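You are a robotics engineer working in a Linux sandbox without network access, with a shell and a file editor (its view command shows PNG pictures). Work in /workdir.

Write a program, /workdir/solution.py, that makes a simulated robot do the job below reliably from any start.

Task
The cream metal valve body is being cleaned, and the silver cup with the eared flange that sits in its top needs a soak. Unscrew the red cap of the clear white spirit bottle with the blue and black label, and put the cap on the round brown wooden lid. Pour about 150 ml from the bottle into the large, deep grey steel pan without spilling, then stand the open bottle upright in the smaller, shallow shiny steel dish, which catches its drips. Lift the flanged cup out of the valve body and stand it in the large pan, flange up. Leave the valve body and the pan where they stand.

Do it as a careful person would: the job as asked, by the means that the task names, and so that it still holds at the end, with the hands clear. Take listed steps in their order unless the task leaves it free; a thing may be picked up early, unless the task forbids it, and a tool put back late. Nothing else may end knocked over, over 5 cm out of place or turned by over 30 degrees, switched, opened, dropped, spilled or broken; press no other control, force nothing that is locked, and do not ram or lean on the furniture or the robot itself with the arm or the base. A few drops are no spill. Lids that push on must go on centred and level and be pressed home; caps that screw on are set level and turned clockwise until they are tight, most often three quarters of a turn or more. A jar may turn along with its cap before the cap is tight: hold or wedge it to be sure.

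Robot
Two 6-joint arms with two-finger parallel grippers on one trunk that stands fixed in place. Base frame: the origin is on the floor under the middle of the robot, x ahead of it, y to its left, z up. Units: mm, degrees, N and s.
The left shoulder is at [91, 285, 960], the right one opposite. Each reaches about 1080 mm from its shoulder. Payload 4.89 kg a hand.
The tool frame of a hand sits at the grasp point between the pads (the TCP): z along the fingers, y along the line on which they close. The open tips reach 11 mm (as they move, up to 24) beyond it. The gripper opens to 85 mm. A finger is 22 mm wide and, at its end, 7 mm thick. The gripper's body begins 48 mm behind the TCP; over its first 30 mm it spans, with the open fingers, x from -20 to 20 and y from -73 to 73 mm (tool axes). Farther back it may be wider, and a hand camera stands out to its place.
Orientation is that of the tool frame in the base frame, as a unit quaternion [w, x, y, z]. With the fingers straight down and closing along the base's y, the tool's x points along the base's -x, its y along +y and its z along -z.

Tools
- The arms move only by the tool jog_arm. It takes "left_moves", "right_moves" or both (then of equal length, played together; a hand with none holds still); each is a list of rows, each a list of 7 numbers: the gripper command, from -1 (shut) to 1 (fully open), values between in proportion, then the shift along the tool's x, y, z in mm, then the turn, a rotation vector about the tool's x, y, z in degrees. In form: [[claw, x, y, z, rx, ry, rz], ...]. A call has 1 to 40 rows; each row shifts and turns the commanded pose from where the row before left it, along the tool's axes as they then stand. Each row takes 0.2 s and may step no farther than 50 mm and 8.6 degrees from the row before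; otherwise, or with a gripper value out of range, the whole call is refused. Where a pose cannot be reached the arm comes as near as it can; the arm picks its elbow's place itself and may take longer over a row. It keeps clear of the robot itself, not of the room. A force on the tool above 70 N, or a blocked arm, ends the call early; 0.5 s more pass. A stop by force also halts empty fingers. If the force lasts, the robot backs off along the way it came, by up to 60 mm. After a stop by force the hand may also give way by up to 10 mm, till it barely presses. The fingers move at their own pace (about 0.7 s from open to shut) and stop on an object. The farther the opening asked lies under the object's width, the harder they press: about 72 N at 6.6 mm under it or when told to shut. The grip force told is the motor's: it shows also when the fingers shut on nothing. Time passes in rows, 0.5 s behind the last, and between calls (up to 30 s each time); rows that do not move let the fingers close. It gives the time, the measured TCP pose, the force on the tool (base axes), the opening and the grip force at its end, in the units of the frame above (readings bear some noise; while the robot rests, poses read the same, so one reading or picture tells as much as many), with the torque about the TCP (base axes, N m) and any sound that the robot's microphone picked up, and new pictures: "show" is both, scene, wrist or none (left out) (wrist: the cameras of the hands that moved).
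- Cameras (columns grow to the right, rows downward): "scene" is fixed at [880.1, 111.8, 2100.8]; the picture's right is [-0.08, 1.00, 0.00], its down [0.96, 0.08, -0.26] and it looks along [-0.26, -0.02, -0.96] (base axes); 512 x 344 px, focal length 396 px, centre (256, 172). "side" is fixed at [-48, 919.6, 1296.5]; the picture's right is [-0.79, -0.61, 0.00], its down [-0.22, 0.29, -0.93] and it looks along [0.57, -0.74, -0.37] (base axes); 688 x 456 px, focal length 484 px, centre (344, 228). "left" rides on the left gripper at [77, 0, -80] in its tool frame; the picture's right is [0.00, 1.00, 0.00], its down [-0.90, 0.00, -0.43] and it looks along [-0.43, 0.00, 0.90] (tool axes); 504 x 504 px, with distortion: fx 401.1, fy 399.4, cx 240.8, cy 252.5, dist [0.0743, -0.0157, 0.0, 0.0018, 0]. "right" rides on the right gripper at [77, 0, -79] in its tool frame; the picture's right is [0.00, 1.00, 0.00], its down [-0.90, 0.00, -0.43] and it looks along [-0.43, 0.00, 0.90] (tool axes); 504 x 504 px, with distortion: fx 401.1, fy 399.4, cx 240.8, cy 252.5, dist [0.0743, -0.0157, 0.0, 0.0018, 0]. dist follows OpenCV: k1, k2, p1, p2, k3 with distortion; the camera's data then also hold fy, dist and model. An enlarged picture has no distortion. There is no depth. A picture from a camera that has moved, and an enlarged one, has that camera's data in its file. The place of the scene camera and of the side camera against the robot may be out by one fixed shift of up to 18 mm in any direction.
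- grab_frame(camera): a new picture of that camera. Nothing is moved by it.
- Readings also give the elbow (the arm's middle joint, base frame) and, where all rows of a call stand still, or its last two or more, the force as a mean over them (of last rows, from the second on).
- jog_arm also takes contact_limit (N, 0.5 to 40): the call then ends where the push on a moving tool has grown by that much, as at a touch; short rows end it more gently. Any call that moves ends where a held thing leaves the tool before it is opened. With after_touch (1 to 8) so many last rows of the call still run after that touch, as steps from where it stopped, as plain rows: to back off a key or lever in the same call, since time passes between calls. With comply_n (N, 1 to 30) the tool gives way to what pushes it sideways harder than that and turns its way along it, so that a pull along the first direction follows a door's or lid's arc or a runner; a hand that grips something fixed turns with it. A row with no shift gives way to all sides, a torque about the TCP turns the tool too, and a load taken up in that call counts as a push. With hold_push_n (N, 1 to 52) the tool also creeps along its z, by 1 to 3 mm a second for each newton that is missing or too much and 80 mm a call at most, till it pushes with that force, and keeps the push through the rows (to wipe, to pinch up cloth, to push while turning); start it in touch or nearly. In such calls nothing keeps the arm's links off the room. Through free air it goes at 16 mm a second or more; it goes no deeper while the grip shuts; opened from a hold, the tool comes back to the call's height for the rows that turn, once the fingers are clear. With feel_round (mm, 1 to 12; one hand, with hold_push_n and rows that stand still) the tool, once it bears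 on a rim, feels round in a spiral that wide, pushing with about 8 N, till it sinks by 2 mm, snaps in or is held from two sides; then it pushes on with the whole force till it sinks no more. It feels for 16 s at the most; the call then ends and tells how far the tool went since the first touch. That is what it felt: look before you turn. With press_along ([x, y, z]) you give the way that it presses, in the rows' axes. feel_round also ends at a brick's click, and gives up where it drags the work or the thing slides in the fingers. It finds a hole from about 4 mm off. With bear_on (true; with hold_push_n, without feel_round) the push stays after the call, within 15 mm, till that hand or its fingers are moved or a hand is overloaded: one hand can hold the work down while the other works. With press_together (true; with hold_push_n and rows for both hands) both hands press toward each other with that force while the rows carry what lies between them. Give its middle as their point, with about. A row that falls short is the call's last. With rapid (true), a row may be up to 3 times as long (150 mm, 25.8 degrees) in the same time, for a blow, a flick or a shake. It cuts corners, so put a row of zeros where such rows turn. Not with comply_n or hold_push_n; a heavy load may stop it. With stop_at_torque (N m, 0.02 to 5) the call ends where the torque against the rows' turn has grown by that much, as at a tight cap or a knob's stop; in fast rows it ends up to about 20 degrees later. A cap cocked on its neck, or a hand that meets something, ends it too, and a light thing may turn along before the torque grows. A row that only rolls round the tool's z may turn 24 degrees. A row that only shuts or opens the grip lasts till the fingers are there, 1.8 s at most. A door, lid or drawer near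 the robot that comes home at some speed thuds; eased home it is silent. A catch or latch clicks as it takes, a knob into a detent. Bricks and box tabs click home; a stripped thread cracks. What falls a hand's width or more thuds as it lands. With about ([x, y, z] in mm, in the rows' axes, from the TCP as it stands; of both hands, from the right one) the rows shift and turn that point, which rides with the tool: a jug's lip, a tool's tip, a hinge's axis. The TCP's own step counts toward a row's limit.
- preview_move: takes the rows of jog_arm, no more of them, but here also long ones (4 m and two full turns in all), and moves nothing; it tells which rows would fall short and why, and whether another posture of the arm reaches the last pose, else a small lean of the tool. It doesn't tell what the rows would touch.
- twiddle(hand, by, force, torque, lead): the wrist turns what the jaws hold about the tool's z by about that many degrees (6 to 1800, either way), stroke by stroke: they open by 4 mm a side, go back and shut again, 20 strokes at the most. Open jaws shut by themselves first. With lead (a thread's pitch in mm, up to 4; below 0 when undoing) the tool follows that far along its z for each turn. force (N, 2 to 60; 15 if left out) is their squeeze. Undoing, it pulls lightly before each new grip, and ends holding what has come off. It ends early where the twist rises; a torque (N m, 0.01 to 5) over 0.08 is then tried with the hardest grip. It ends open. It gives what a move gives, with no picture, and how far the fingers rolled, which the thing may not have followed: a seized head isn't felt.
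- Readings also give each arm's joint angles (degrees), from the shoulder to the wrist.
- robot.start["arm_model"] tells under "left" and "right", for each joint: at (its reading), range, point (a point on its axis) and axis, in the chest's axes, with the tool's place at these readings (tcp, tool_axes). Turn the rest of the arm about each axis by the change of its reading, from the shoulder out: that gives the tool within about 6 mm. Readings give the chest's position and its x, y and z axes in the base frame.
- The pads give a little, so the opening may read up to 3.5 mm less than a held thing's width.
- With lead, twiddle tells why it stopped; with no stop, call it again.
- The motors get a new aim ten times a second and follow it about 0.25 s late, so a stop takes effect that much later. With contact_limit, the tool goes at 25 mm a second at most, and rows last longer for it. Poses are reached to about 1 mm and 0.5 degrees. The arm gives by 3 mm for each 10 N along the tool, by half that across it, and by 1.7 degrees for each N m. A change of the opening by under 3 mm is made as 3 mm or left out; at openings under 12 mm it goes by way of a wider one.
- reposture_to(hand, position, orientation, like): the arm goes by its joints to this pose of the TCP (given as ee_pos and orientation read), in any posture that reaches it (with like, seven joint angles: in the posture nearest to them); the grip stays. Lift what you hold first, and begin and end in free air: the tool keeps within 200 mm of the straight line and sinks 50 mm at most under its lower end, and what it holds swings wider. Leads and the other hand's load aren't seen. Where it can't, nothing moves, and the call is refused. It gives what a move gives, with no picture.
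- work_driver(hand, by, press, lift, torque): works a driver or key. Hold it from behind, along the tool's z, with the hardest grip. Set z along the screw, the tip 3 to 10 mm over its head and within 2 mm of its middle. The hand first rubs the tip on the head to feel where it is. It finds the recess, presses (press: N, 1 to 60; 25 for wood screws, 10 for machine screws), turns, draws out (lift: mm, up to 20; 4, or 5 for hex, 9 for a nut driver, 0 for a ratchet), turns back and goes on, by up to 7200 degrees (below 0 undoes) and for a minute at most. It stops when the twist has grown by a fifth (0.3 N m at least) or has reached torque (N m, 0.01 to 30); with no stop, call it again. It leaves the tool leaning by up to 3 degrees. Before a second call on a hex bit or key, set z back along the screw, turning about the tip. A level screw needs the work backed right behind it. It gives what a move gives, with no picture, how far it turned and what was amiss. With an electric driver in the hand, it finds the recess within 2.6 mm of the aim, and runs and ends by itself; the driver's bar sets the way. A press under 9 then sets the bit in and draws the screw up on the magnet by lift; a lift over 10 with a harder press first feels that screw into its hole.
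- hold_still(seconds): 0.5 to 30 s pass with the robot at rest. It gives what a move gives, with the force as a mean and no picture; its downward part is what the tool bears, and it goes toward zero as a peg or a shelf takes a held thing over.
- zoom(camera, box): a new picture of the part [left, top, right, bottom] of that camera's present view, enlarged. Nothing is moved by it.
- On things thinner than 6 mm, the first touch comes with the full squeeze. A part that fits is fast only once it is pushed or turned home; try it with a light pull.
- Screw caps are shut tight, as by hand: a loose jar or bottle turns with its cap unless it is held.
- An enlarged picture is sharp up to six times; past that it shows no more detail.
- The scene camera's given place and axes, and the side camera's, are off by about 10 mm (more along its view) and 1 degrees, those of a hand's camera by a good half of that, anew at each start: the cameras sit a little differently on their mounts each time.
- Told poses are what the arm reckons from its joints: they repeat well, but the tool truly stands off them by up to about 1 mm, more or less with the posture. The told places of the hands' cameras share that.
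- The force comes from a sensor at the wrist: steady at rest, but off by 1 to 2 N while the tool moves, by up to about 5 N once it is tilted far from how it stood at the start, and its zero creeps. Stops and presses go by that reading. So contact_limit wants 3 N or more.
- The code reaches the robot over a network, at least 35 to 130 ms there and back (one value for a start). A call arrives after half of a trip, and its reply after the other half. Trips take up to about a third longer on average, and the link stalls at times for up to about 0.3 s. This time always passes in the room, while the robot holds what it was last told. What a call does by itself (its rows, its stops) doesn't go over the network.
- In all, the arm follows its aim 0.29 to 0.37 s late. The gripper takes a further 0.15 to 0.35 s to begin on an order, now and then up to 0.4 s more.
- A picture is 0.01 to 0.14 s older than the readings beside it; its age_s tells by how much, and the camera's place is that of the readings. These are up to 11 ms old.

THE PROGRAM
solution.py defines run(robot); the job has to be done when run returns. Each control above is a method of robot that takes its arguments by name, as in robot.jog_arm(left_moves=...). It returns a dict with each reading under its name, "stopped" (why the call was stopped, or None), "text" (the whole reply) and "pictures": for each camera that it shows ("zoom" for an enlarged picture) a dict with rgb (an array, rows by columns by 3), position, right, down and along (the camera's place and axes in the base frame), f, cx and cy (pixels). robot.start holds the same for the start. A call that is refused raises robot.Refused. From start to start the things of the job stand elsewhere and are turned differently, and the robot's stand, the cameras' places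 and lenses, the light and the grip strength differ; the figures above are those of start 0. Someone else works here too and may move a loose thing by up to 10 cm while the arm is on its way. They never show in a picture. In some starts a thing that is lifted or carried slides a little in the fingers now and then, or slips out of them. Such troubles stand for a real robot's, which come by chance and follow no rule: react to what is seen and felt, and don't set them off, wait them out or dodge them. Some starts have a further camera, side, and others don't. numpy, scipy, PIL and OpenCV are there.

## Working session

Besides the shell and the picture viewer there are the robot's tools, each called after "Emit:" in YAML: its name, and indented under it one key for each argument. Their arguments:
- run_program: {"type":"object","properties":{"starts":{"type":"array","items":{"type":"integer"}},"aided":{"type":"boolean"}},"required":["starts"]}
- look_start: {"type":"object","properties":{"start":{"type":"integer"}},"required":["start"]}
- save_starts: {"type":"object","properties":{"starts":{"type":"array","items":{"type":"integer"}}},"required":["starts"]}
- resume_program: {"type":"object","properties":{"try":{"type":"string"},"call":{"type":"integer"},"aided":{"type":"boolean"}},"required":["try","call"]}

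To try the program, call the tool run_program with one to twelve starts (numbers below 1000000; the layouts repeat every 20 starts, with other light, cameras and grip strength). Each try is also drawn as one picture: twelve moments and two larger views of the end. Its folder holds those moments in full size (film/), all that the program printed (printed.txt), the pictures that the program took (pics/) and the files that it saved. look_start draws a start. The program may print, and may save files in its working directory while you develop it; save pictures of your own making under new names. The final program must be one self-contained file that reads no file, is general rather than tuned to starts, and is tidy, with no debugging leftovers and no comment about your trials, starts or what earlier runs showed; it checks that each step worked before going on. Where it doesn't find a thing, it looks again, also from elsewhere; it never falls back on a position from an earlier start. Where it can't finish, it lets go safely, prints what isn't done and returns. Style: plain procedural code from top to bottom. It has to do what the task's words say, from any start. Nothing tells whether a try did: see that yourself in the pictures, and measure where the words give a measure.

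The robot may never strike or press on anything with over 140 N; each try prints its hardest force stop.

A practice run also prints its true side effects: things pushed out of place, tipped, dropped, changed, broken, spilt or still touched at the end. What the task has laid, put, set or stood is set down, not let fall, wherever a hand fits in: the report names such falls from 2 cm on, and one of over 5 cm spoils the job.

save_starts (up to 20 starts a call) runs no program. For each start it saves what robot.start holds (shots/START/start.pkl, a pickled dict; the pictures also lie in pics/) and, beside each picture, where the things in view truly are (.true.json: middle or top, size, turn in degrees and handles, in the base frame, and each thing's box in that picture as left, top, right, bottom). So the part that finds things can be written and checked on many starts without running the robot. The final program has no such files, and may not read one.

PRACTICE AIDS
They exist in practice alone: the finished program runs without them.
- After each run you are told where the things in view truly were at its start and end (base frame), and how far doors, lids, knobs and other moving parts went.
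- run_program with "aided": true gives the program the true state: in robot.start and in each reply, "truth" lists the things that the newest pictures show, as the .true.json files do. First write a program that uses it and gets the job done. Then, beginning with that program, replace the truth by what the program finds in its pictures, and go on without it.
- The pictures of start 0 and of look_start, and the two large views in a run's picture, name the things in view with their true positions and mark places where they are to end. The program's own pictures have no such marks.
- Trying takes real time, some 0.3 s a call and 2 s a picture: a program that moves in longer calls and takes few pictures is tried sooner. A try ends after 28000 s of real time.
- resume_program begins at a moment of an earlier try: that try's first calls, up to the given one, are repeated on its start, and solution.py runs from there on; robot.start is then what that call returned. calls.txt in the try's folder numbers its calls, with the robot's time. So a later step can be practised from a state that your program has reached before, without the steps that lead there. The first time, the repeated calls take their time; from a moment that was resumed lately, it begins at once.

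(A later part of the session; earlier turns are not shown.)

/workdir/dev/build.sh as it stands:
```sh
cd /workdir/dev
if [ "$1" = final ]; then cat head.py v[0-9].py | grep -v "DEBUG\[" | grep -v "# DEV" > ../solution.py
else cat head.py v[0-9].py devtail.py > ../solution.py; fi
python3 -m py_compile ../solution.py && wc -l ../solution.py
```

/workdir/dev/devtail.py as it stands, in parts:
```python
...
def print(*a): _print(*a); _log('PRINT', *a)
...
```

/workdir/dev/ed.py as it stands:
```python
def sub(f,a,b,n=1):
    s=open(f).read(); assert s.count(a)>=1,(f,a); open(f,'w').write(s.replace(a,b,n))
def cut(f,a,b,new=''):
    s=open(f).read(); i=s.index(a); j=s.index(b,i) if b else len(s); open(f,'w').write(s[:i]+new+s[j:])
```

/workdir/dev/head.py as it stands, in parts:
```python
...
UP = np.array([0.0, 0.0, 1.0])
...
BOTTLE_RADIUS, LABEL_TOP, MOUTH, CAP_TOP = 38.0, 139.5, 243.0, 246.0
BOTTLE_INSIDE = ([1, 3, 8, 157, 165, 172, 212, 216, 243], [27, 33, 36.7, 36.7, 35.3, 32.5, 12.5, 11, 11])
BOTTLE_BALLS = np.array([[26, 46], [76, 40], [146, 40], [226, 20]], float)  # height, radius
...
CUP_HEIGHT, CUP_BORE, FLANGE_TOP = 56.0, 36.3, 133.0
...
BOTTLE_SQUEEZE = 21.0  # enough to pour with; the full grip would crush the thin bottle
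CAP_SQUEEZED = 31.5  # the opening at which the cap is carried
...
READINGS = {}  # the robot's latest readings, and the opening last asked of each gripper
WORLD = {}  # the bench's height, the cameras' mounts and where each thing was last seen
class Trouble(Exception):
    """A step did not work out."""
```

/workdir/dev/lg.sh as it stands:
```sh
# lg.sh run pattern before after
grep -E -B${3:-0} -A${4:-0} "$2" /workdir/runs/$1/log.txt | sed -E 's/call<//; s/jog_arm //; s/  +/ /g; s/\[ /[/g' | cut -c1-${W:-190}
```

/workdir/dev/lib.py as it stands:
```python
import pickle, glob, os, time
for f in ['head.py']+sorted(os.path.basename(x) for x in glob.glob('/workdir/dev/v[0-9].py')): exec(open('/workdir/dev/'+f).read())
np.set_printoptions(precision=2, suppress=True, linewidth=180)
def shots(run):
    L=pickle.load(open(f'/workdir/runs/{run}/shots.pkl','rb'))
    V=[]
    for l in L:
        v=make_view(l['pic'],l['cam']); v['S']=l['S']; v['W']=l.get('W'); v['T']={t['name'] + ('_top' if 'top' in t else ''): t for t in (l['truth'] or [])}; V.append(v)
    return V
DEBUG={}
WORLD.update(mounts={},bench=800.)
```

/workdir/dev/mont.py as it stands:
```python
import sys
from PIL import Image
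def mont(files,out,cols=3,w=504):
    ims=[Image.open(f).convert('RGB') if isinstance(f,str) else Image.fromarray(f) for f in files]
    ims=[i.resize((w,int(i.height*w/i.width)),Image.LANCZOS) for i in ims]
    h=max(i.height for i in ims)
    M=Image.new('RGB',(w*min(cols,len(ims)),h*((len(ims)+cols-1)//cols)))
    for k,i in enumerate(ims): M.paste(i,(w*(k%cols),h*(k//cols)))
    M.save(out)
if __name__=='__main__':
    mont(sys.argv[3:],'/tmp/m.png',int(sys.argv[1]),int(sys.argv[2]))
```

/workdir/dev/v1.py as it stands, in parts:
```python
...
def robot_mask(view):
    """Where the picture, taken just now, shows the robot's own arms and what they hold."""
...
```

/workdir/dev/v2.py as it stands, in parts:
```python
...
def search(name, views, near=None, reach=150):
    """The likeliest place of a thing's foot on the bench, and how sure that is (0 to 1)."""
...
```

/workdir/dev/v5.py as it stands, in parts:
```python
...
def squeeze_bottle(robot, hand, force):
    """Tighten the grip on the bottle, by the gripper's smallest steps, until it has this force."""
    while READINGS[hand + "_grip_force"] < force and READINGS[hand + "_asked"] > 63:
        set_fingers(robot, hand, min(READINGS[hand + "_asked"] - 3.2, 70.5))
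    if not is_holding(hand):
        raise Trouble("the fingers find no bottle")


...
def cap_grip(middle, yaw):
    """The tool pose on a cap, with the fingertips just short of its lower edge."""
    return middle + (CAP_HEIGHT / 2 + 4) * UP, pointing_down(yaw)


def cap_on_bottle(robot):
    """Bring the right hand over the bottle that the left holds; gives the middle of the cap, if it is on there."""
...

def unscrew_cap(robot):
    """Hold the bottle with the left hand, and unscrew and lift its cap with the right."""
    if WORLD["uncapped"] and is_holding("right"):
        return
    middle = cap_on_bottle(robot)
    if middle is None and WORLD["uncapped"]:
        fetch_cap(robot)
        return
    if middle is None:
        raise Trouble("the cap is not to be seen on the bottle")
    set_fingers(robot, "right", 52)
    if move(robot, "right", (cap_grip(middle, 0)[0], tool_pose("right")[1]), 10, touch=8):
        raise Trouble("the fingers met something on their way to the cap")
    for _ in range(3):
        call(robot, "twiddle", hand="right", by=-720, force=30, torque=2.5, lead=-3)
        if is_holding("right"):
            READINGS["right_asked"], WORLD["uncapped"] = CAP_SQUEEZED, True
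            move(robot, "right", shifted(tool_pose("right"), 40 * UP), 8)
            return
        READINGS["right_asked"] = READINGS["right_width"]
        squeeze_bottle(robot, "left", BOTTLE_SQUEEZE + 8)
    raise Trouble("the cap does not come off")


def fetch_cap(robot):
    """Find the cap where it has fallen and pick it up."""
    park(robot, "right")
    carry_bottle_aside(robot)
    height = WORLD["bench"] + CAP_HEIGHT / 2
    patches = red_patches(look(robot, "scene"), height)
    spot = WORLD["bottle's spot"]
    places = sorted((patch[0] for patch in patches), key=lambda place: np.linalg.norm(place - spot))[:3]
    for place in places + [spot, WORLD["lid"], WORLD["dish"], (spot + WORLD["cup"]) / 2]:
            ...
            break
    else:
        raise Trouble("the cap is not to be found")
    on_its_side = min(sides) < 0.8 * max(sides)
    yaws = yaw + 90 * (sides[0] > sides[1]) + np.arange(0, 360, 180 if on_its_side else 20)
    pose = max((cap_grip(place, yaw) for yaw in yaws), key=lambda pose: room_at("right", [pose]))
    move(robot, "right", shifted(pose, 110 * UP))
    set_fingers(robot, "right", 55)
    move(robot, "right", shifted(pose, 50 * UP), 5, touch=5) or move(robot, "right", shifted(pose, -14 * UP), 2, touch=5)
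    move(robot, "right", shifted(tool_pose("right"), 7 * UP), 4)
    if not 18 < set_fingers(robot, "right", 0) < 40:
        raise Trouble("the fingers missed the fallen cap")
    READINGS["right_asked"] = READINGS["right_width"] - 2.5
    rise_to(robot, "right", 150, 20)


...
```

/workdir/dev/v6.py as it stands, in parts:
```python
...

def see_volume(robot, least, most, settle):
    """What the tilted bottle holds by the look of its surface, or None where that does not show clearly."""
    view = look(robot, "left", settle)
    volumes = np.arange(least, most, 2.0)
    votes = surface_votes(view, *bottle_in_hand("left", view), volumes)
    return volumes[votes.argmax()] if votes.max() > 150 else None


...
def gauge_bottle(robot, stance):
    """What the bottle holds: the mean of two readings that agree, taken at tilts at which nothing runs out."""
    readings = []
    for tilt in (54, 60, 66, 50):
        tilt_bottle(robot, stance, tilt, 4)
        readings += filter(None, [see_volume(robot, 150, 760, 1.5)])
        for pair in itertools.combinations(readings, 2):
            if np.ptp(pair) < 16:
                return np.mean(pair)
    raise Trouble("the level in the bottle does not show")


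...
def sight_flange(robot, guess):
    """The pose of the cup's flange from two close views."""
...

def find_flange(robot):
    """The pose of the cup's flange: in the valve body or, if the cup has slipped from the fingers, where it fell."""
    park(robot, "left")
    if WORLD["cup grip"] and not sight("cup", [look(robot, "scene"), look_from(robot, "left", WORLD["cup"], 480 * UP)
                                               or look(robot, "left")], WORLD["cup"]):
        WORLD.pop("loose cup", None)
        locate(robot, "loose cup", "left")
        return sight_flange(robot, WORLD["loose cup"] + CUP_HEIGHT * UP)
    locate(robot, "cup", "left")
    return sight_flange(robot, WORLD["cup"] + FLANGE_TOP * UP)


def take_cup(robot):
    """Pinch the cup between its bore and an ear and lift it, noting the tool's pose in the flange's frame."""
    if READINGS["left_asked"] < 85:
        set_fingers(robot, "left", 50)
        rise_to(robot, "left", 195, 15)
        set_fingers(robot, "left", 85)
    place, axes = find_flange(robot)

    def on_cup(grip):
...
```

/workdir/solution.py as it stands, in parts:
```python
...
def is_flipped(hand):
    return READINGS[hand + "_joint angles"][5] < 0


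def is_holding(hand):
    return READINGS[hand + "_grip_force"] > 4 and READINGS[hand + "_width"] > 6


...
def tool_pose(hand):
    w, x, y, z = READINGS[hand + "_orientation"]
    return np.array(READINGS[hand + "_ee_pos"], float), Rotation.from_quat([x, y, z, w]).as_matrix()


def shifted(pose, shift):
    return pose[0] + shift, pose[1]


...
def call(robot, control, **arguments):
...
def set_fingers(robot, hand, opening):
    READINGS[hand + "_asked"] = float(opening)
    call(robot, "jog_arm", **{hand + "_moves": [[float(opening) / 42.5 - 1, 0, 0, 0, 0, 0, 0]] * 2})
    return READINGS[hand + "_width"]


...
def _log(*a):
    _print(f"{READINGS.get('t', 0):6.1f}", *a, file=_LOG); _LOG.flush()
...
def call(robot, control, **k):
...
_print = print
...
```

```bash
cd /workdir/dev; python3 t_up.py 017 | sed -E "s/[',]//g"; cat > inhand.py <<'EOF'
import sys,re,glob,os
for run in [os.path.basename(p) for a in sys.argv[1:] for p in sorted(glob.glob(f'/workdir/runs/{a}*'))]:
    last={}
    for l in open(f'/workdir/runs/{run}/log.txt'):
        for m in re.finditer(r'(bottle|cap|cup) \[([^\]]*)\] tilt (\d+) yaw (\S+) in (\w) \[([^\]]*)\]',l):
            v=[float(x) for x in m[6].split()]; k=m[1]
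            if k not in last or max(abs(a-b) for a,b in zip(v,last[k]))>3.5:
                w=re.search(r' w (\S+ \S+)',l)
                if k in last and not re.search('set_fingers|twiddle',l): print(run[4:],' '.join(l.split()[:5]).replace('call<','').replace('jog_arm','')[:50],w[1] if w else '','|',k,m[2].split()[-1],'tilt',m[3],m[5],v)
                last[k]=v
EOF
python3 inhand.py 016 017
```

```text
017_start102 before 463(321/224) 467(304/246) after 511(227/160) 511(229/190) | gauge [(53.6 472 344/191) (60.3 474 504/211)] check 330 est 322
017_start121 before 638(568/100) 634(194/138) 632(267/172) after 486(185/68) 469(136/134) | gauge [(53.7 646 255/157) (60.3 640 274/205)] check 500 est 496
017_start123 before 613(415/120) 613(337/100) 613(342/100) after 452(204/101) 452(177/120) | gauge [(54.0 606 213/99) (60.2 612 262/139)] check 458 est 460
017_start124 before 511(223/72) 511(205/63) after 368(122/108) 511(104/100) | gauge [(54.0 516 308/147) (60.1 518 365/125)] check 386 est 371
017_start126 before 653(518/68) 657(490/89) after 494(306/177) 494(300/110) | gauge [(54.2 654 316/147) (59.9 654 393/254)] check 501 est 505
017_start127 before 520(188/53) 520(150/136) after 372(180/63) 374(177/100) | gauge [(53.9 530 398/153) (59.9 532 429/144)] check 371 est 383
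017_start129 before 507(225/144) 507(227/160) after 342(131/113) 353(136/93) | gauge [(54.0 508 318/129) (60.0 512 293/139)] check 368 est 362
017_start131 before 564(282/67) 566(285/127) after 401(171/103) 397(161/118) | gauge [(53.8 568 327/136) (60.0 570 403/170)] check 402 est 417
017_start134 before 592(119/91) 592(143/121) 571(127/117) after 420(104/85) 420(116/90) 416(189/77) | gauge [(54.1 580 238/145) (59.8 580 274/137)] check 445 est 430
017_start136 before 507(266/128) 592(226/196) 592(239/173) after 359(175/100) 363(224/123) | gauge [(53.8 538 278/236) (60.0 520 284/171) (66.0 522 324/207)] check 376 est 372
017_start137 before 552(235/67) 552(224/83) after 393(169/111) 395(149/106) | gauge [(54.0 554 291/155) (60.0 558 387/159)] check 398 est 410
017_start139 before 697(159/100) 716(95/56) after 418(204/92) 420(189/91) | gauge [(54.4 584 358/125) (60.0 586 428/163)] check 423 est 437
start113 134.5 #66  r put_cap_on_lid 34.1 19.7 | cap 875. tilt 0 r [0.1, 0.0, 11.3]
start113 209.4 #121  l carry_bottle 69.5 20.6 | bottle 1021. tilt 2 l [-0.3, -0.1, -0.8]
start115 199.8 #112  l carry_bottle 70.0 14.6 | bottle 1019. tilt 2 l [-1.9, -0.3, 0.4]
start115 256.6 #143  l put_cup_in_pan 34.0 66.4 | cup 965. tilt 6 l [5.9, -44.0, 36.9]
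start117 158.3 #75  l carry_bottle 67.3 0.1 | bottle 921. tilt 0 l [-84.5, 0.5, 12.6]
start117 186.1 #99  l carry_bottle 69.6 22.1 | bottle 992. tilt 2 l [-29.6, 0.2, 1.2]
start117 269.9 #164  l carry_bottle 69.2 23.9 | bottle 1019. tilt 1 l [-1.3, 0.0, -1.1]
start121 159.7 #73  l carry_bottle 70.4 21.8 | bottle 999. tilt 1 l [-21.0, -1.0, 2.9]
start121 204.8 #103  l carry_bottle 67.2 25.5 | bottle 1019. tilt 2 l [-0.3, -0.9, 2.4]
start121 247.4 #133  l carry_bottle 67.2 25.8 | bottle 1014. tilt 3 l [-5.8, -1.2, 1.7]
start123 141.9 #64  r put_cap_on_lid 33.6 19.0 | cap 1094. tilt 2 r [-1.6, -0.2, 9.3]
start134 155.6 #73  l carry_bottle 70.4 30.2 | bottle 1003. tilt 0 l [-15.6, 0.3, 5.5]
start134 247.1 #141  l carry_bottle 66.6 32.6 | bottle 964. tilt 1 l [2.7, -0.2, 4.7]
start136 177.4 #81  l tilt_bottle<gauge_bottle 67.2 33.2 | bottle 988. tilt 54 l [-0.6, -0.0, -0.1]
start136 211.2 #108  l tilt_bottle<pour 67.2 30.5 | bottle 1013. tilt 4 l [-5.9, -1.1, -1.1]
start137 127.7 #55  r park 33.9 12.9 | cap 1332. tilt 11 r [-0.3, 0.2, 4.4]
start137 200.5 #106  l carry_bottle 69.3 22.7 | bottle 1021. tilt 2 l [0.8, -0.8, -1.4]
```

```bash
cd /workdir/dev; cat > /tmp/e.py <<'EOF'
import sys; sys.path.insert(0,'/workdir/dev')
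from ed import *
sub('head.py','32.5, 12.5, 11, 11])','32.5, 12.5, 11.3, 11.3])')
sub('v5.py','''    move(robot, "right", shifted(pose, 50 * UP), 5, touch=5) or move(robot, "right", shifted(pose, -14 * UP), 2, touch=5)
''','''    if not move(robot, "right", shifted(pose, 50 * UP), 5, touch=5):
        move(robot, "right", shifted(pose, -14 * UP), 2, touch=5)
''')
EOF
python3 /tmp/e.py; cat > scen.py <<'EOF'


# ======== DEV scenarios
_SC = {(568, 361): 'cap_low', (490, 378): 'cap_far', (477, 239): 'cup_low', (541, 375): 'cup_mid', (540, 450): 'cup_far',
       (542, 442): 'moved_a', (630, 365): 'moved_b', (562, 379): 'giveup_cap', (645, 482): 'giveup_cup', (506, 487): 'cap_mid'}
_S = {'name': None, 'done': set()}
def _once(k):
    if k in _S['done']: return False
    _S['done'].add(k); _print('SCENARIO', _S['name'], k); _log('SCENARIO', k); return True
def _drop(robot, hand):
    asked = READINGS[hand + '_asked']; set_fingers(robot, hand, 60)
    raise Trouble('the held thing left the tool')
_move = move
def move(robot, hand, goal, *a, **k):
    who, s = sys._getframe(1).f_code.co_name, _S['name']
    if is_holding(hand) and not is_flipped(hand):
        p = tool_pose(hand)
        if s == 'cap_low' and who == 'unscrew_cap' and _once('x'): _move(robot, hand, shifted(p, 18 * UP), 8); _drop(robot, hand)
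        if s == 'cap_mid' and who == 'unscrew_cap' and _once('x'): _move(robot, hand, shifted(p, 30 * UP), 8); _move(robot, hand, shifted(p, 30 * UP + [8, -14, 0]), 8); _drop(robot, hand)
        if s == 'cap_far' and who == 'park' and _once('x'): _move(robot, hand, shifted(p, np.array([30, -70, 0]))); _drop(robot, hand)
        if s == 'cup_low' and who == 'take_cup' and _once('x'): _move(robot, hand, goal, 3); _drop(robot, hand)
        if s == 'cup_mid' and who == 'take_cup' and _once('x'): _move(robot, hand, shifted(goal, goal[0] - p[0]), 3); _drop(robot, hand)
        if s == 'cup_far' and who == 'put_cup_in_pan' and _once('x'): _move(robot, hand, (np.array([620, 240, 900.]), p[1]), 20); _drop(robot, hand)
        if s == 'giveup_cap' and who == 'put_cap_on_lid': raise Trouble('test')
        if s == 'giveup_cup' and who == 'put_cup_in_pan': raise Trouble('test')
    return _move(robot, hand, goal, *a, **k)
_locate, _survey = locate, survey
def locate(robot, name, hand):
    _locate(robot, name, hand)
    if _S['name'].startswith('moved') and name in ('lid', 'dish') and _once(name):
        WORLD[name] = WORLD[name] + {'moved_a': [-95, 20, 0], 'moved_b': [35, -30, 0]}[_S['name']]
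def survey(robot):
    _survey(robot)
    _S['name'] = min(_SC.items(), key=lambda kv: np.linalg.norm(WORLD['pan'][:2] - kv[0]))[1]
    if _S['name'].startswith('moved'):
        d = np.array({'moved_a': [-70, -70, 0], 'moved_b': [95, 25, 0]}[_S['name']])
        WORLD['bottle'] = WORLD['bottle'] + d; WORLD['pan'] = WORLD['pan'] - d
EOF
sh build.sh; cat scen.py >> ../solution.py; python3 -m py_compile ../solution.py
```

```text
1488 ../solution.py
```

Emit:
run_program:
  starts: [142,144,145,146,148,149,150,153,155,158]
  aided: true

```text
start 142: the program ran to its end; ended at 384 s after 177 calls; force stops 0; side effects: none; picture: runs/018_start142/film.png
truly, at the start (base frame, mm): white spirit bottle middle [497.0, -4.0, 921.0], turned 132.0 degrees; wooden lid middle [500.0, -170.0, 819.0], turned -90.0 degrees; wash pan middle [568.0, 361.0, 838.0], turned -81.0 degrees; parts dish top [561.0, -369.0, 814.0], turned -22.0 degrees; flanged cup middle [911.0, 85.0, 905.0], turned -82.0 degrees; wash pan top [568.0, 361.0, 804.0], turned -81.0 degrees; lid middle [497.0, -4.0, 1035.0], turned 132.0 degrees
truly, at the end (base frame, mm): white spirit bottle middle [551.0, -362.0, 935.0], turned -157.0 degrees; wooden lid middle [500.0, -170.0, 819.0], turned -90.0 degrees; wash pan middle [568.0, 361.0, 838.0], turned -81.0 degrees; parts dish top [561.0, -369.0, 814.0], turned -22.0 degrees; flanged cup middle [573.0, 354.0, 832.0], turned -73.0 degrees; wash pan top [568.0, 361.0, 804.0], turned -81.0 degrees
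truly, parts that move: degreaser spray trigger turns from 0 (shut) to 20 (open) degrees: -0 at the start, -0 to -0 on the way, -0 at the end
SCENARIO cap_low x
Trying to unscrew the cap: the held thing left the tool.
Poured about 152 ml.
The job is done.

start 144: the program ran to its end; ended at 344 s after 191 calls; force stops 0; side effects: none; picture: runs/018_start144/film.png
truly, at the start (base frame, mm): white spirit bottle middle [569.0, 100.0, 921.0], turned 49.0 degrees; wooden lid middle [525.0, -53.0, 819.0], turned 81.0 degrees; wash pan middle [490.0, 378.0, 838.0], turned -2.0 degrees; parts dish top [486.0, -310.0, 814.0], turned -8.0 degrees; flanged cup middle [911.0, 85.0, 905.0], turned -82.0 degrees; wash pan top [490.0, 378.0, 804.0], turned -2.0 degrees; lid middle [569.0, 100.0, 1035.0], turned 49.0 degrees
truly, at the end (base frame, mm): white spirit bottle middle [484.0, -307.0, 935.0], turned 15.0 degrees; wooden lid middle [525.0, -53.0, 819.0], turned 81.0 degrees; wash pan middle [490.0, 378.0, 838.0], turned -2.0 degrees; parts dish top [486.0, -310.0, 814.0], turned -8.0 degrees; flanged cup middle [492.0, 368.0, 832.0], turned -72.0 degrees; wash pan top [490.0, 378.0, 804.0], turned -2.0 degrees
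truly, parts that move: degreaser spray trigger turns from 0 (shut) to 20 (open) degrees: -0 at the start, -0 to -0 on the way, -0 at the end
SCENARIO cap_far x
Trying to put the cap on the wooden lid: the held thing left the tool.
Poured about 150 ml.
The job is done.

start 145: the program ran to its end; ended at 354 s after 189 calls; force stops 0; side effects: none; picture: runs/018_start145/film.png
truly, at the start (base frame, mm): white spirit bottle middle [581.0, 241.0, 921.0], turned -50.0 degrees; wooden lid middle [521.0, -6.0, 819.0], turned -82.0 degrees; wash pan middle [506.0, 487.0, 838.0], turned 17.0 degrees; parts dish top [489.0, -368.0, 814.0], turned -158.0 degrees; flanged cup middle [911.0, 135.0, 905.0], turned -82.0 degrees; wash pan top [506.0, 487.0, 804.0], turned 17.0 degrees; lid middle [581.0, 241.0, 1035.0], turned -50.0 degrees
truly, at the end (base frame, mm): white spirit bottle middle [490.0, -369.0, 935.0], turned -96.0 degrees; wooden lid middle [521.0, -6.0, 819.0], turned -82.0 degrees; wash pan middle [506.0, 487.0, 838.0], turned 17.0 degrees; flanged cup middle [509.0, 481.0, 832.0], turned -73.0 degrees; wash pan top [506.0, 487.0, 804.0], turned 17.0 degrees; degreaser spray trigger middle [727.0, -516.0, 1025.0], turned to -0.0 degrees (shut 0.0, open 20.0)
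truly, parts that move: degreaser spray trigger turns from 0 (shut) to 20 (open) degrees: -0 at the start, -0 to -0 on the way, -0 at the end
SCENARIO cap_mid x
Trying to unscrew the cap: the held thing left the tool.
Poured about 148 ml.
The job is done.

start 146: the program ran to its end; ended at 338 s after 187 calls; force stops 0; side effects: none; picture: runs/018_start146/film.png
truly, at the start (base frame, mm): white spirit bottle middle [529.0, 6.0, 921.0], turned 12.0 degrees; wooden lid middle [450.0, -170.0, 819.0], turned -90.0 degrees; wash pan middle [477.0, 239.0, 838.0], turned 106.0 degrees; parts dish top [457.0, -426.0, 814.0], turned -24.0 degrees; flanged cup middle [861.0, 85.0, 905.0], turned -82.0 degrees; wash pan top [477.0, 239.0, 804.0], turned 106.0 degrees; lid middle [529.0, 6.0, 1035.0], turned 12.0 degrees; sanding block middle [682.0, 155.0, 813.0], turned -28.0 degrees
truly, at the end (base frame, mm): white spirit bottle middle [458.0, -427.0, 935.0], turned -22.0 degrees; wooden lid middle [450.0, -170.0, 819.0], turned -90.0 degrees; wash pan middle [477.0, 239.0, 838.0], turned 105.0 degrees; parts dish top [457.0, -426.0, 814.0], turned -24.0 degrees; flanged cup middle [479.0, 231.0, 832.0], turned -72.0 degrees; wash pan top [477.0, 239.0, 804.0], turned 105.0 degrees; degreaser spray trigger middle [677.0, -566.0, 1025.0], turned to -0.0 degrees (shut 0.0, open 20.0)
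truly, parts that move: degreaser spray trigger turns from 0 (shut) to 20 (open) degrees: -0 at the start, -0 to -0 on the way, -0 at the end
Poured about 147 ml.
SCENARIO cup_low x
Trying to stand the cup in the pan: the held thing left the tool.
The job is done.

start 148: the program ran to its end; ended at 334 s after 187 calls; force stops 0; side effects: none; picture: runs/018_start148/film.png
truly, at the start (base frame, mm): white spirit bottle middle [496.0, 44.0, 921.0], turned -36.0 degrees; wooden lid middle [550.0, -194.0, 819.0], turned 8.0 degrees; wash pan middle [541.0, 375.0, 838.0], turned -90.0 degrees; parts dish top [485.0, -402.0, 814.0], turned -87.0 degrees; flanged cup middle [911.0, 35.0, 905.0], turned -82.0 degrees; wash pan top [541.0, 375.0, 804.0], turned -90.0 degrees; lid middle [496.0, 44.0, 1035.0], turned -36.0 degrees
truly, at the end (base frame, mm): white spirit bottle middle [487.0, -401.0, 935.0], turned -64.0 degrees; wooden lid middle [550.0, -194.0, 819.0], turned 8.0 degrees; wash pan middle [541.0, 375.0, 838.0], turned -90.0 degrees; parts dish top [485.0, -402.0, 814.0], turned -87.0 degrees; flanged cup middle [545.0, 366.0, 832.0], turned -86.0 degrees; wash pan top [541.0, 375.0, 804.0], turned -90.0 degrees
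truly, parts that move: degreaser spray trigger turns from 0 (shut) to 20 (open) degrees: -0 at the start, -0 to -0 on the way, -0 at the end
Poured about 148 ml.
SCENARIO cup_mid x
Trying to stand the cup in the pan: the held thing left the tool.
The job is done.

start 149: the program ran to its end; ended at 349 s after 193 calls; force stops 0; side effects: none; picture: runs/018_start149/film.png
truly, at the start (base frame, mm): white spirit bottle middle [533.0, 27.0, 921.0], turned -47.0 degrees; wooden lid middle [468.0, -190.0, 819.0], turned 83.0 degrees; wash pan middle [540.0, 450.0, 838.0], turned -172.0 degrees; parts dish top [497.0, -414.0, 814.0], turned 48.0 degrees; flanged cup middle [911.0, 35.0, 905.0], turned -82.0 degrees; wash pan top [540.0, 450.0, 804.0], turned -172.0 degrees; lid middle [533.0, 27.0, 1035.0], turned -47.0 degrees
truly, at the end (base frame, mm): white spirit bottle middle [498.0, -414.0, 935.0], turned -72.0 degrees; wooden lid middle [468.0, -190.0, 819.0], turned 83.0 degrees; wash pan middle [540.0, 450.0, 838.0], turned -172.0 degrees; flanged cup middle [632.0, 204.0, 828.0], turned -79.0 degrees; wash pan top [540.0, 450.0, 804.0], turned -172.0 degrees
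truly, parts that move: degreaser spray trigger turns from 0 (shut) to 20 (open) degrees: -0 at the start, -0 to -0 on the way, -0 at the end
Poured about 148 ml.
SCENARIO cup_far x
Trying to stand the cup in the pan: the held thing left the tool.
Trying to stand the cup in the pan: the cup's flange does not show where it was expected.
Trying to stand the cup in the pan: the cup's flange does not show where it was expected.
Trying to stand the cup in the pan: the cup's flange does not show where it was expected.
Not done: stand the cup in the pan.

start 150: the program ran to its end; ended at 362 s after 219 calls; force stops 0; side effects: none; picture: runs/018_start150/film.png
truly, at the start (base frame, mm): white spirit bottle middle [596.0, 169.0, 921.0], turned -1.0 degrees; wooden lid middle [620.0, -101.0, 819.0], turned -180.0 degrees; wash pan middle [542.0, 442.0, 838.0], turned -88.0 degrees; parts dish top [610.0, -424.0, 814.0], turned 115.0 degrees; flanged cup middle [961.0, 135.0, 905.0], turned -82.0 degrees; wash pan top [542.0, 442.0, 804.0], turned -88.0 degrees; lid middle [596.0, 169.0, 1035.0], turned -1.0 degrees
truly, at the end (base frame, mm): white spirit bottle middle [612.0, -427.0, 935.0], turned -60.0 degrees; wooden lid middle [620.0, -101.0, 819.0], turned -180.0 degrees; wash pan middle [542.0, 442.0, 838.0], turned -88.0 degrees; parts dish top [610.0, -424.0, 814.0], turned 115.0 degrees; flanged cup middle [543.0, 432.0, 832.0], turned -74.0 degrees; wash pan top [542.0, 442.0, 804.0], turned -88.0 degrees
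truly, parts that move: degreaser spray trigger turns from 0 (shut) to 20 (open) degrees: -0 at the start, -0 to -0 on the way, -0 at the end
Trying to unscrew the cap: the bottle has been moved.
SCENARIO moved_a lid
Trying to put the cap on the wooden lid: the wooden lid has been moved.
Poured about 151 ml.
SCENARIO moved_a dish
The job is done.

start 153: the program ran to its end; ended at 331 s after 189 calls; force stops 0; side effects: none; picture: runs/018_start153/film.png
truly, at the start (base frame, mm): white spirit bottle middle [581.0, -1.0, 921.0], turned 93.0 degrees; wooden lid middle [549.0, -197.0, 819.0], turned -106.0 degrees; wash pan middle [630.0, 365.0, 838.0], turned 105.0 degrees; parts dish top [524.0, -417.0, 814.0], turned -136.0 degrees; flanged cup middle [911.0, 85.0, 905.0], turned -82.0 degrees; wash pan top [630.0, 365.0, 804.0], turned 105.0 degrees; lid middle [581.0, -1.0, 1035.0], turned 93.0 degrees; sanding block middle [732.0, 155.0, 813.0], turned -28.0 degrees
truly, at the end (base frame, mm): white spirit bottle middle [525.0, -418.0, 935.0], turned 77.0 degrees; wooden lid middle [549.0, -197.0, 819.0], turned -106.0 degrees; wash pan middle [630.0, 365.0, 838.0], turned 105.0 degrees; parts dish top [524.0, -417.0, 814.0], turned -136.0 degrees; flanged cup middle [633.0, 354.0, 832.0], turned -73.0 degrees; wash pan top [630.0, 365.0, 804.0], turned 105.0 degrees
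truly, parts that move: degreaser spray trigger turns from 0 (shut) to 20 (open) degrees: -0 at the start, -0 to -0 on the way, -0 at the end
Trying to unscrew the cap: the bottle did not show where it was expected.
SCENARIO moved_b lid
Trying to put the cap on the wooden lid: the wooden lid has been moved.
Poured about 150 ml.
SCENARIO moved_b dish
The job is done.

start 155: the program ran to its end; ended at 161 s after 75 calls; force stops 0; side effects: none; picture: runs/018_start155/film.png
truly, at the start (base frame, mm): white spirit bottle middle [508.0, 155.0, 921.0], turned -54.0 degrees; wooden lid middle [481.0, -156.0, 819.0], turned 146.0 degrees; wash pan middle [562.0, 379.0, 838.0], turned -141.0 degrees; parts dish top [532.0, -432.0, 814.0], turned -170.0 degrees; flanged cup middle [911.0, 35.0, 905.0], turned -82.0 degrees; wash pan top [562.0, 379.0, 804.0], turned -141.0 degrees; lid middle [508.0, 155.0, 1035.0], turned -54.0 degrees
truly, at the end (base frame, mm): white spirit bottle middle [507.0, 158.0, 921.0], turned -45.0 degrees; wooden lid middle [481.0, -156.0, 819.0], turned 146.0 degrees; wash pan middle [562.0, 379.0, 838.0], turned -141.0 degrees; parts dish top [532.0, -432.0, 814.0], turned -170.0 degrees; flanged cup middle [911.0, 35.0, 905.0], turned -82.0 degrees; wash pan top [562.0, 379.0, 804.0], turned -141.0 degrees
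truly, parts that move: degreaser spray trigger turns from 0 (shut) to 20 (open) degrees: -0 at the start, -0 to -0 on the way, -0 at the end
Trying to put the cap on the wooden lid: test.
Trying to put the cap on the wooden lid: test.
Trying to put the cap on the wooden lid: test.
Trying to put the cap on the wooden lid: test.
Not done: put the cap on the wooden lid; pour 150 ml into the pan; stand the bottle in the dish; stand the cup in the pan.

start 158: the program ran to its end; ended at 287 s after 153 calls; force stops 0; side effects: none; picture: runs/018_start158/film.png
truly, at the start (base frame, mm): white spirit bottle middle [548.0, 129.0, 921.0], turned 63.0 degrees; wooden lid middle [619.0, -97.0, 819.0], turned 9.0 degrees; wash pan middle [645.0, 482.0, 838.0], turned 176.0 degrees; parts dish top [597.0, -357.0, 814.0], turned 64.0 degrees; flanged cup middle [961.0, 135.0, 905.0], turned -82.0 degrees; wash pan top [645.0, 482.0, 804.0], turned 176.0 degrees; lid middle [548.0, 129.0, 1035.0], turned 63.0 degrees
truly, at the end (base frame, mm): white spirit bottle middle [600.0, -359.0, 935.0], turned 44.0 degrees; wooden lid middle [619.0, -97.0, 819.0], turned 9.0 degrees; wash pan middle [645.0, 482.0, 838.0], turned 176.0 degrees; parts dish top [597.0, -357.0, 814.0], turned 64.0 degrees; flanged cup middle [602.0, 159.0, 828.0], turned -129.0 degrees; wash pan top [645.0, 482.0, 804.0], turned 176.0 degrees
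truly, parts that move: degreaser spray trigger turns from 0 (shut) to 20 (open) degrees: -0 at the start, -0 to -0 on the way, -0 at the end
Poured about 148 ml.
Trying to stand the cup in the pan: test.
Trying to stand the cup in the pan: test.
Trying to stand the cup in the pan: test.
Trying to stand the cup in the pan: test.
Not done: stand the cup in the pan.
```

```bash
cd /workdir/dev; W=170 sh lg.sh 018_start149 "SCENARIO" 0 30 | grep -E "search|fit_|PRINT|shot|cup \["; echo; W=230 sh lg.sh 018_start142 "twiddle|SCENARIO|fit_cap" 0 0; echo; W=150 sh lg.sh 018_start153 "did not show" 9 0 | grep -E "fit_|search|shot"; echo;  W=150 sh lg.sh 018_start150 "search (dish|pan)|SCEN" 0 0 | tr '\n' '|'
```

```text
 262.1 #139 l call [618. 239. 900.6] w 34.5 67.1 F [0.5, 0.4, -1.0] || cup [626. 195. 864.] tilt 9 yaw -76.0 in l [7.4 -45.8 34.4]
 263.9 #140 l set_fingers<_drop [618.1 238.9 900.5] w 60.0 0.1 F [0.6, 0.2, 0.5] || cup [632. 203. 828.] tilt 1 yaw -79.0 in l [9.8 -39.8 71.1]
 263.9 PRINT Trying to stand the cup in the pan: the held thing left the tool.
 265.4 #141 l set_fingers<take_cup<put_cup_in_pan [618.1 238.9 900.5] w 50.0 0.1 F [0.8, 0.1, 0.4] || cup [632. 204. 828.] tilt 0 yaw -79.0 in l [9.6 -38.8 71.2]
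 274.1 #146 shot 44 scene look<find_flange<take_cup
 278.7 #149 shot 45 left look<look_from<find_flange
 278.7 search cup ['s', 'l'] [272. -162.] 0.33
 278.7 search cup ['l'] [272. -162.] 0.55
 282.4 #151 shot 46 scene look<locate<locate
 283.5 #153 shot 47 left look<locate<locate
 283.5 search cup ['s', 'l'] [284. -174.] 0.58
 288.8 #156 shot 48 left look<look_from<sight_flange
 291.9 #159 shot 49 left look<look_from<sight_flange
 291.9 fit_flange [226.6 -178.4 86.6] [57.4 13.6 -15.2] 0.32
 291.9 PRINT Trying to stand the cup in the pan: the cup's flange does not show where it was expected.
 299.3 #162 shot 50 scene look<find_flange<take_cup
 303.9 #165 shot 51 left look<look_from<find_flange
 303.9 search cup ['s', 'l'] [272. -162.] 0.33
 303.9 search cup ['l'] [272. -162.] 0.55

 91.0 fit_cap [-0.9 -0.2 2.3] vs guess [-0.1 -1.4 4.5] 0.89
--
 120.0 #52 twiddle r [498.3 -3.9 1061.8] w 33.9 86.8 F [-0.1, -0.2, 0.0] it has come off its thread and is still held -390.0 || bottle [498. -3. 921.] tilt 0 yaw 133.0 in l [4. -0.6 3. ] cap [498. -4. 1044.] tilt 0 yaw 160.0 in r 
 120.0 SCENARIO x
--
 139.1 fit_cap [-0.7 -0.2 2.5] vs guess [-0.7 -1.4 7.8] 0.79
--
 191.2 #66 twiddle r [491.9 -0.3 1060.7] w 49.9 0.1 F [1.0, -0.1, 0.3] it turns too hard, or the strokes slip, at about 1.43 N m -216.0 || bottle [489. -1. 922.] tilt 1 yaw 75.0 in l [5.4 0.3 -6.2] cap [490. -1. 1039.] tilt 1 yaw 
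 211.8 #67 twiddle r [484.5 -1.3 1068.4] w 34.6 86.4 F [0.7, -0.1, 0.1] it has come off its thread and is still held -141.0 || bottle [485. 1. 922.] tilt 0 yaw -146.0 in l [5.8 0.2 -10.4] cap [485. -1. 1046.] tilt 1 yaw -115.0 in 

 71.6 #32 shot 9 left look<sight_bottle<take_bottle
 71.6 fit_label [130.9 -72.7 -5.9] lean -0.0 0.08
 75.0 #34 shot 10 scene look<locate<locate
 75.0 #35 shot 11 right look<locate<locate
 75.0 search bottle ['s', 'r'] [2. 0.] 0.87

 44.9 search pan ['s', 'r', 'r', 'r', 'r', 'l', 'l', 'l', 'l'] [0. 0.] 0.63| 44.9 search dish ['s', 'r', 'r', 'r', 'r', 'l', 'l', 'l', 'l'] [2. -2.] 0.65|--| 131.1 SCENARIO lid|--| 171.7 search pan ['s'] [0. -2.] 0.62|--| 175.7 search pan ['s', 'r'] [0. -2.] 0.60|--| 191.1 search pan ['s'] [0. 0.] 0.52|--| 220.7 search dish ['s', 'r'] [2. -2.] 0.65| 220.7 SCENARIO dish|--| 270.5 search dish ['s', 'r'] [1. -2.] 0.64|--| 274.0 search dish ['s', 'r'] [1. -2.] 0.65|--| 277.2 search dish ['s', 'r'] [1. -2.] 0.58|--| 334.3 search pan ['l', 's'] [2. -2.] 0.47|--| 362.0 search pan ['s', 'l'] [0. 2.] 0.62|
```

```bash
cd /workdir/dev; cat > margins.py <<'EOF'
import sys,re,glob,os,collections
import numpy as np
D=collections.defaultdict(list)
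for run in [os.path.basename(p) for a in sys.argv[1:] for p in sorted(glob.glob(f'/workdir/runs/{a}*'))]:
    who=''; n=0
    if not os.path.exists(f'/workdir/runs/{run}/log.txt'): continue
    for l in open(f'/workdir/runs/{run}/log.txt'):
        w=l.split()
        if 'SCENARIO' in l: break
        if 'shot' in w: who=w[5].replace('look<','').replace('locate<locate','locate')
        def err():
            e=[float(x) for x in re.findall(r'\[([-\d. e+]+)\]',l)[0].split()]; return np.hypot(*e[:2])
        if w[1]=='search': D[f'search {w[2]} {who}'].append((float(w[-1]),err(),run[4:]))
        if w[1]=='fit_label' and 'sight_bottle' in who: D[f'label {who}'].append((float(w[-1]),err(),run[4:]))
        if w[1] in('fit_cap','fit_flange'): D[f'{w[1]} {who}'].append((float(w[-1]),err(),run[4:]))
        if w[1]=='calibrate': D['calibrate'].append((float(w[2]),abs(float(w[3])-800),run[4:]))
        if w[1]=='surface_votes': D['surface '+who].append((float(w[-1].split('/')[0]),0,run[4:]))
        if w[1]=='red_patches' and len(w)>3:
            s=[float(x) for x in re.findall(r'\[([-\d. e+]+)\]',l)[1].split()]; D['red '+who].append((min(s),max(s),run[4:]))
for k,v in sorted(D.items()):
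    v.sort(); print(k[:52].ljust(52),len(v),'low',[x[0] for x in v[:3]],v[0][2],'med',v[len(v)//2][0],'maxerr %.1f'%max(x[1] for x in v))
EOF
python3 margins.py 015 016 017 018; cat > t_loose.py <<'EOF'
from lib import *
V=shots('018_start149')
for v in V[44:48]:
    WORLD.update(v['W']); READINGS.update(v['S']); v['robot']=robot_mask(v)
for g in ([44],[45],[47],[46,47],[46,47,45]):
    p,s=search('loose cup',[V[i] for i in g]); sc,pts=DEBUG['score']; d=np.linalg.norm(pts[...,:2]-[632,206],axis=2)
    k=np.unravel_index((sc*(d>30)).argmax(),sc.shape); print(g,p,'%.2f'%s,'true %.2f'%sc[d<10].max(),'false %.2f'%sc[k],pts[k])
EOF
python3 t_loose.py
```

```text
calibrate                                            40 low [1774.0, 2094.0, 2124.0] start119 med 2419.0 maxerr 2.9
fit_cap cap_on_bottle<unscrew_cap                    39 low [0.75, 0.81, 0.84] start111 med 0.9 maxerr 3.7
fit_flange look_from<sight_flange                    62 low [0.93, 0.94, 0.94] start111 med 0.96 maxerr 3.7
fit_flange take_cup<put_cup_in_pan                   33 low [0.67, 0.67, 0.68] start107 med 0.83 maxerr 3.8
label sight_bottle<stand_bottle                      39 low [0.79, 0.79, 0.8] start117 med 0.89 maxerr 4.7
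label sight_bottle<take_bottle                       233 low [0.08, 0.18, 0.18] start153 med 0.92 maxerr 149.7
red put_cap_on_lid<run                               33 low [34.5, 34.5, 34.5] start121 med 36.1 maxerr 43.5
search bottle locate                                 1 low [0.87] start153 med 0.87 maxerr 2.0
search bottle survey<run                             30 low [0.48, 0.49, 0.5] start112 med 0.6 maxerr 6.1
search bottle survey<survey                          10 low [0.49, 0.5, 0.59] start142 med 0.66 maxerr 8.1
search cup locate                                    4 low [0.74, 0.75, 0.8] start149 med 0.8 maxerr 3.2
search cup locate<find_flange                        29 low [0.56, 0.59, 0.61] start136 med 0.77 maxerr 13.0
search cup survey<run                                30 low [0.49, 0.51, 0.51] start136 med 0.61 maxerr 7.1
search cup survey<survey                             10 low [0.54, 0.58, 0.59] start145 med 0.59 maxerr 7.1
search dish locate                                   4 low [0.64, 0.69, 0.69] start158 med 0.69 maxerr 3.0
search dish locate<stand_bottle_in_dish              29 low [0.57, 0.59, 0.6] start119 med 0.66 maxerr 5.4
search dish stand_bottle_in_dish<run                 33 low [0.5, 0.51, 0.51] start100 med 0.59 maxerr 5.1
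search dish survey<run                               30 low [0.58, 0.59, 0.6] start134 med 0.66 maxerr 3.2
search dish survey<survey                            10 low [0.64, 0.65, 0.65] start155 med 0.7 maxerr 2.8
search lid locate                                    10 low [0.66, 0.68, 0.68] start158 med 0.69 maxerr 3.0
search lid locate<put_cap_on_lid                     29 low [0.62, 0.64, 0.64] start116 med 0.71 maxerr 5.4
search lid put_cap_on_lid<run                        33 low [0.59, 0.59, 0.61] start116 med 0.68 maxerr 5.7
search lid survey<run                                30 low [0.58, 0.6, 0.6] start119 med 0.68 maxerr 2.8
search lid survey<survey                             10 low [0.61, 0.65, 0.66] start142 med 0.69 maxerr 2.8
search pan bring_to_pan<pour                         33 low [0.47, 0.54, 0.55] start105 med 0.68 maxerr 5.7
search pan locate                                    3 low [0.53, 0.54, 0.54] start158 med 0.54 maxerr 3.0
search pan locate<put_cup_in_pan                     29 low [0.6, 0.62, 0.62] start110 med 0.67 maxerr 4.5
search pan pan_has_moved<pour                        34 low [0.44, 0.46, 0.47] start148 med 0.63 maxerr 7.2
search pan put_cup_in_pan<run                        29 low [0.45, 0.46, 0.47] start14 med 0.5 maxerr 6.3
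search pan survey<run                                30 low [0.6, 0.6, 0.63] start110 med 0.69 maxerr 4.5
search pan survey<survey                             10 low [0.63, 0.63, 0.63] start150 med 0.67 maxerr 5.0
surface see_volume<gauge_bottle                      67 low [213.0, 238.0, 247.0] start123 med 358.0 maxerr 0.0
surface see_volume<let_run                           215 low [171.0, 219.0, 220.0] start123 med 574.0 maxerr 0.0
surface see_volume<pour                              34 low [291.0, 300.0, 322.0] start123 med 371.0 maxerr 0.0
[44] [636.  204.  801.2] 0.71 true 0.71 false 0.49 [918.   48.  833.2]
[45] [940.   20.  801.2] 0.51 true 0.02 false 0.51 [940.   20.  833.2]
[47] [630.  204.  801.2] 0.56 true 0.56 false 0.30 [978.  394.  833.2]
[46, 47] [636.  204.  801.2] 0.72 true 0.72 false 0.49 [918.   48.  833.2]
[46, 47, 45] [636.  204.  801.2] 0.72 true 0.72 false 0.39 [ 464.  -188.   833.2]
```

```bash
cd /workdir/dev; cat > /tmp/e.py <<'EOF'
import sys; sys.path.insert(0,'/workdir/dev')
from ed import *
cut('v5.py','def unscrew_cap','def fetch_cap','''def lifts_off(robot):
    """Whether the cap, having dropped back onto the neck, comes away under a light pull."""
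    set_fingers(robot, "right", CAP_SQUEEZED - 3.2)
    return not move(robot, "right", shifted(tool_pose("right"), 10 * UP), 2, touch=5)


def twist_off(robot):
    WORLD["uncapped"] = True
    for _ in range(3):
        call(robot, "twiddle", hand="right", by=-720, force=30, torque=2.5, lead=-3)
        if is_holding("right"):
            return
        READINGS["right_asked"] = READINGS["right_width"]
        squeeze_bottle(robot, "left", BOTTLE_SQUEEZE + 8)
    raise Trouble("the cap does not come off")


def unscrew_cap(robot):
    """Hold the bottle with the left hand, and unscrew and lift its cap with the right."""
    if WORLD["uncapped"] and is_holding("right"):
        return
    middle = cap_on_bottle(robot)
    if middle is None and WORLD["uncapped"]:
        fetch_cap(robot)
        return
    if middle is None:
        raise Trouble("the cap is not to be seen on the bottle")
    set_fingers(robot, "right", 52)
    if move(robot, "right", (cap_grip(middle, 0)[0], tool_pose("right")[1]), 10, touch=8):
        raise Trouble("the fingers met something on their way to the cap")
    if not (WORLD["uncapped"] and lifts_off(robot)):
        twist_off(robot)
    READINGS["right_asked"] = CAP_SQUEEZED
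    move(robot, "right", shifted(tool_pose("right"), 40 * UP), 8)
    if not is_holding("right"):
        raise Trouble("the cap did not stay in the fingers")


''')
cut('v6.py','def find_flange','def take_cup','''def find_flange(robot):
    """The pose of the cup's flange: in the valve body or, if the cup has slipped from the fingers, where it fell."""
    try:
        locate(robot, "cup", "left")
        return sight_flange(robot, WORLD["cup"] + FLANGE_TOP * UP)
    except Trouble:
        if WORLD["cup grip"] is None:
            raise
    locate(robot, "loose cup", "left")
    return sight_flange(robot, WORLD.pop("loose cup") + CUP_HEIGHT * UP)


''')
sub('v6.py','def see_volume(robot, least, most, settle):','def see_volume(robot, least, most, settle, clarity=150):')
sub('v6.py','if votes.max() > 150 else','if votes.max() > clarity else')
sub('v6.py','see_volume(robot, 150, 760, 1.5)','see_volume(robot, 150, 760, 1.5, clarity=100)')
EOF
python3 /tmp/e.py; sh build.sh final; awk 'length>120{print FILENAME": "FNR": "length}' head.py v[0-9].py; python3 -m pyflakes ../solution.py 2>&1 | head; for n in $(grep -oE "^def [a-z_]+|^[A-Z_, ]+ =" ../solution.py | sed 's/def //; s/[=,]/ /g'); do c=$(grep -cw $n ../solution.py); [ $c -lt 2 ] && echo unused $n; done
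```

```text
1445 ../solution.py
v3.py: 128: 124
v3.py: 132: 123
v4.py: 17: 122
v6.py: 11: 122
v6.py: 267: 121
python3.13: No module named pyflakes
```

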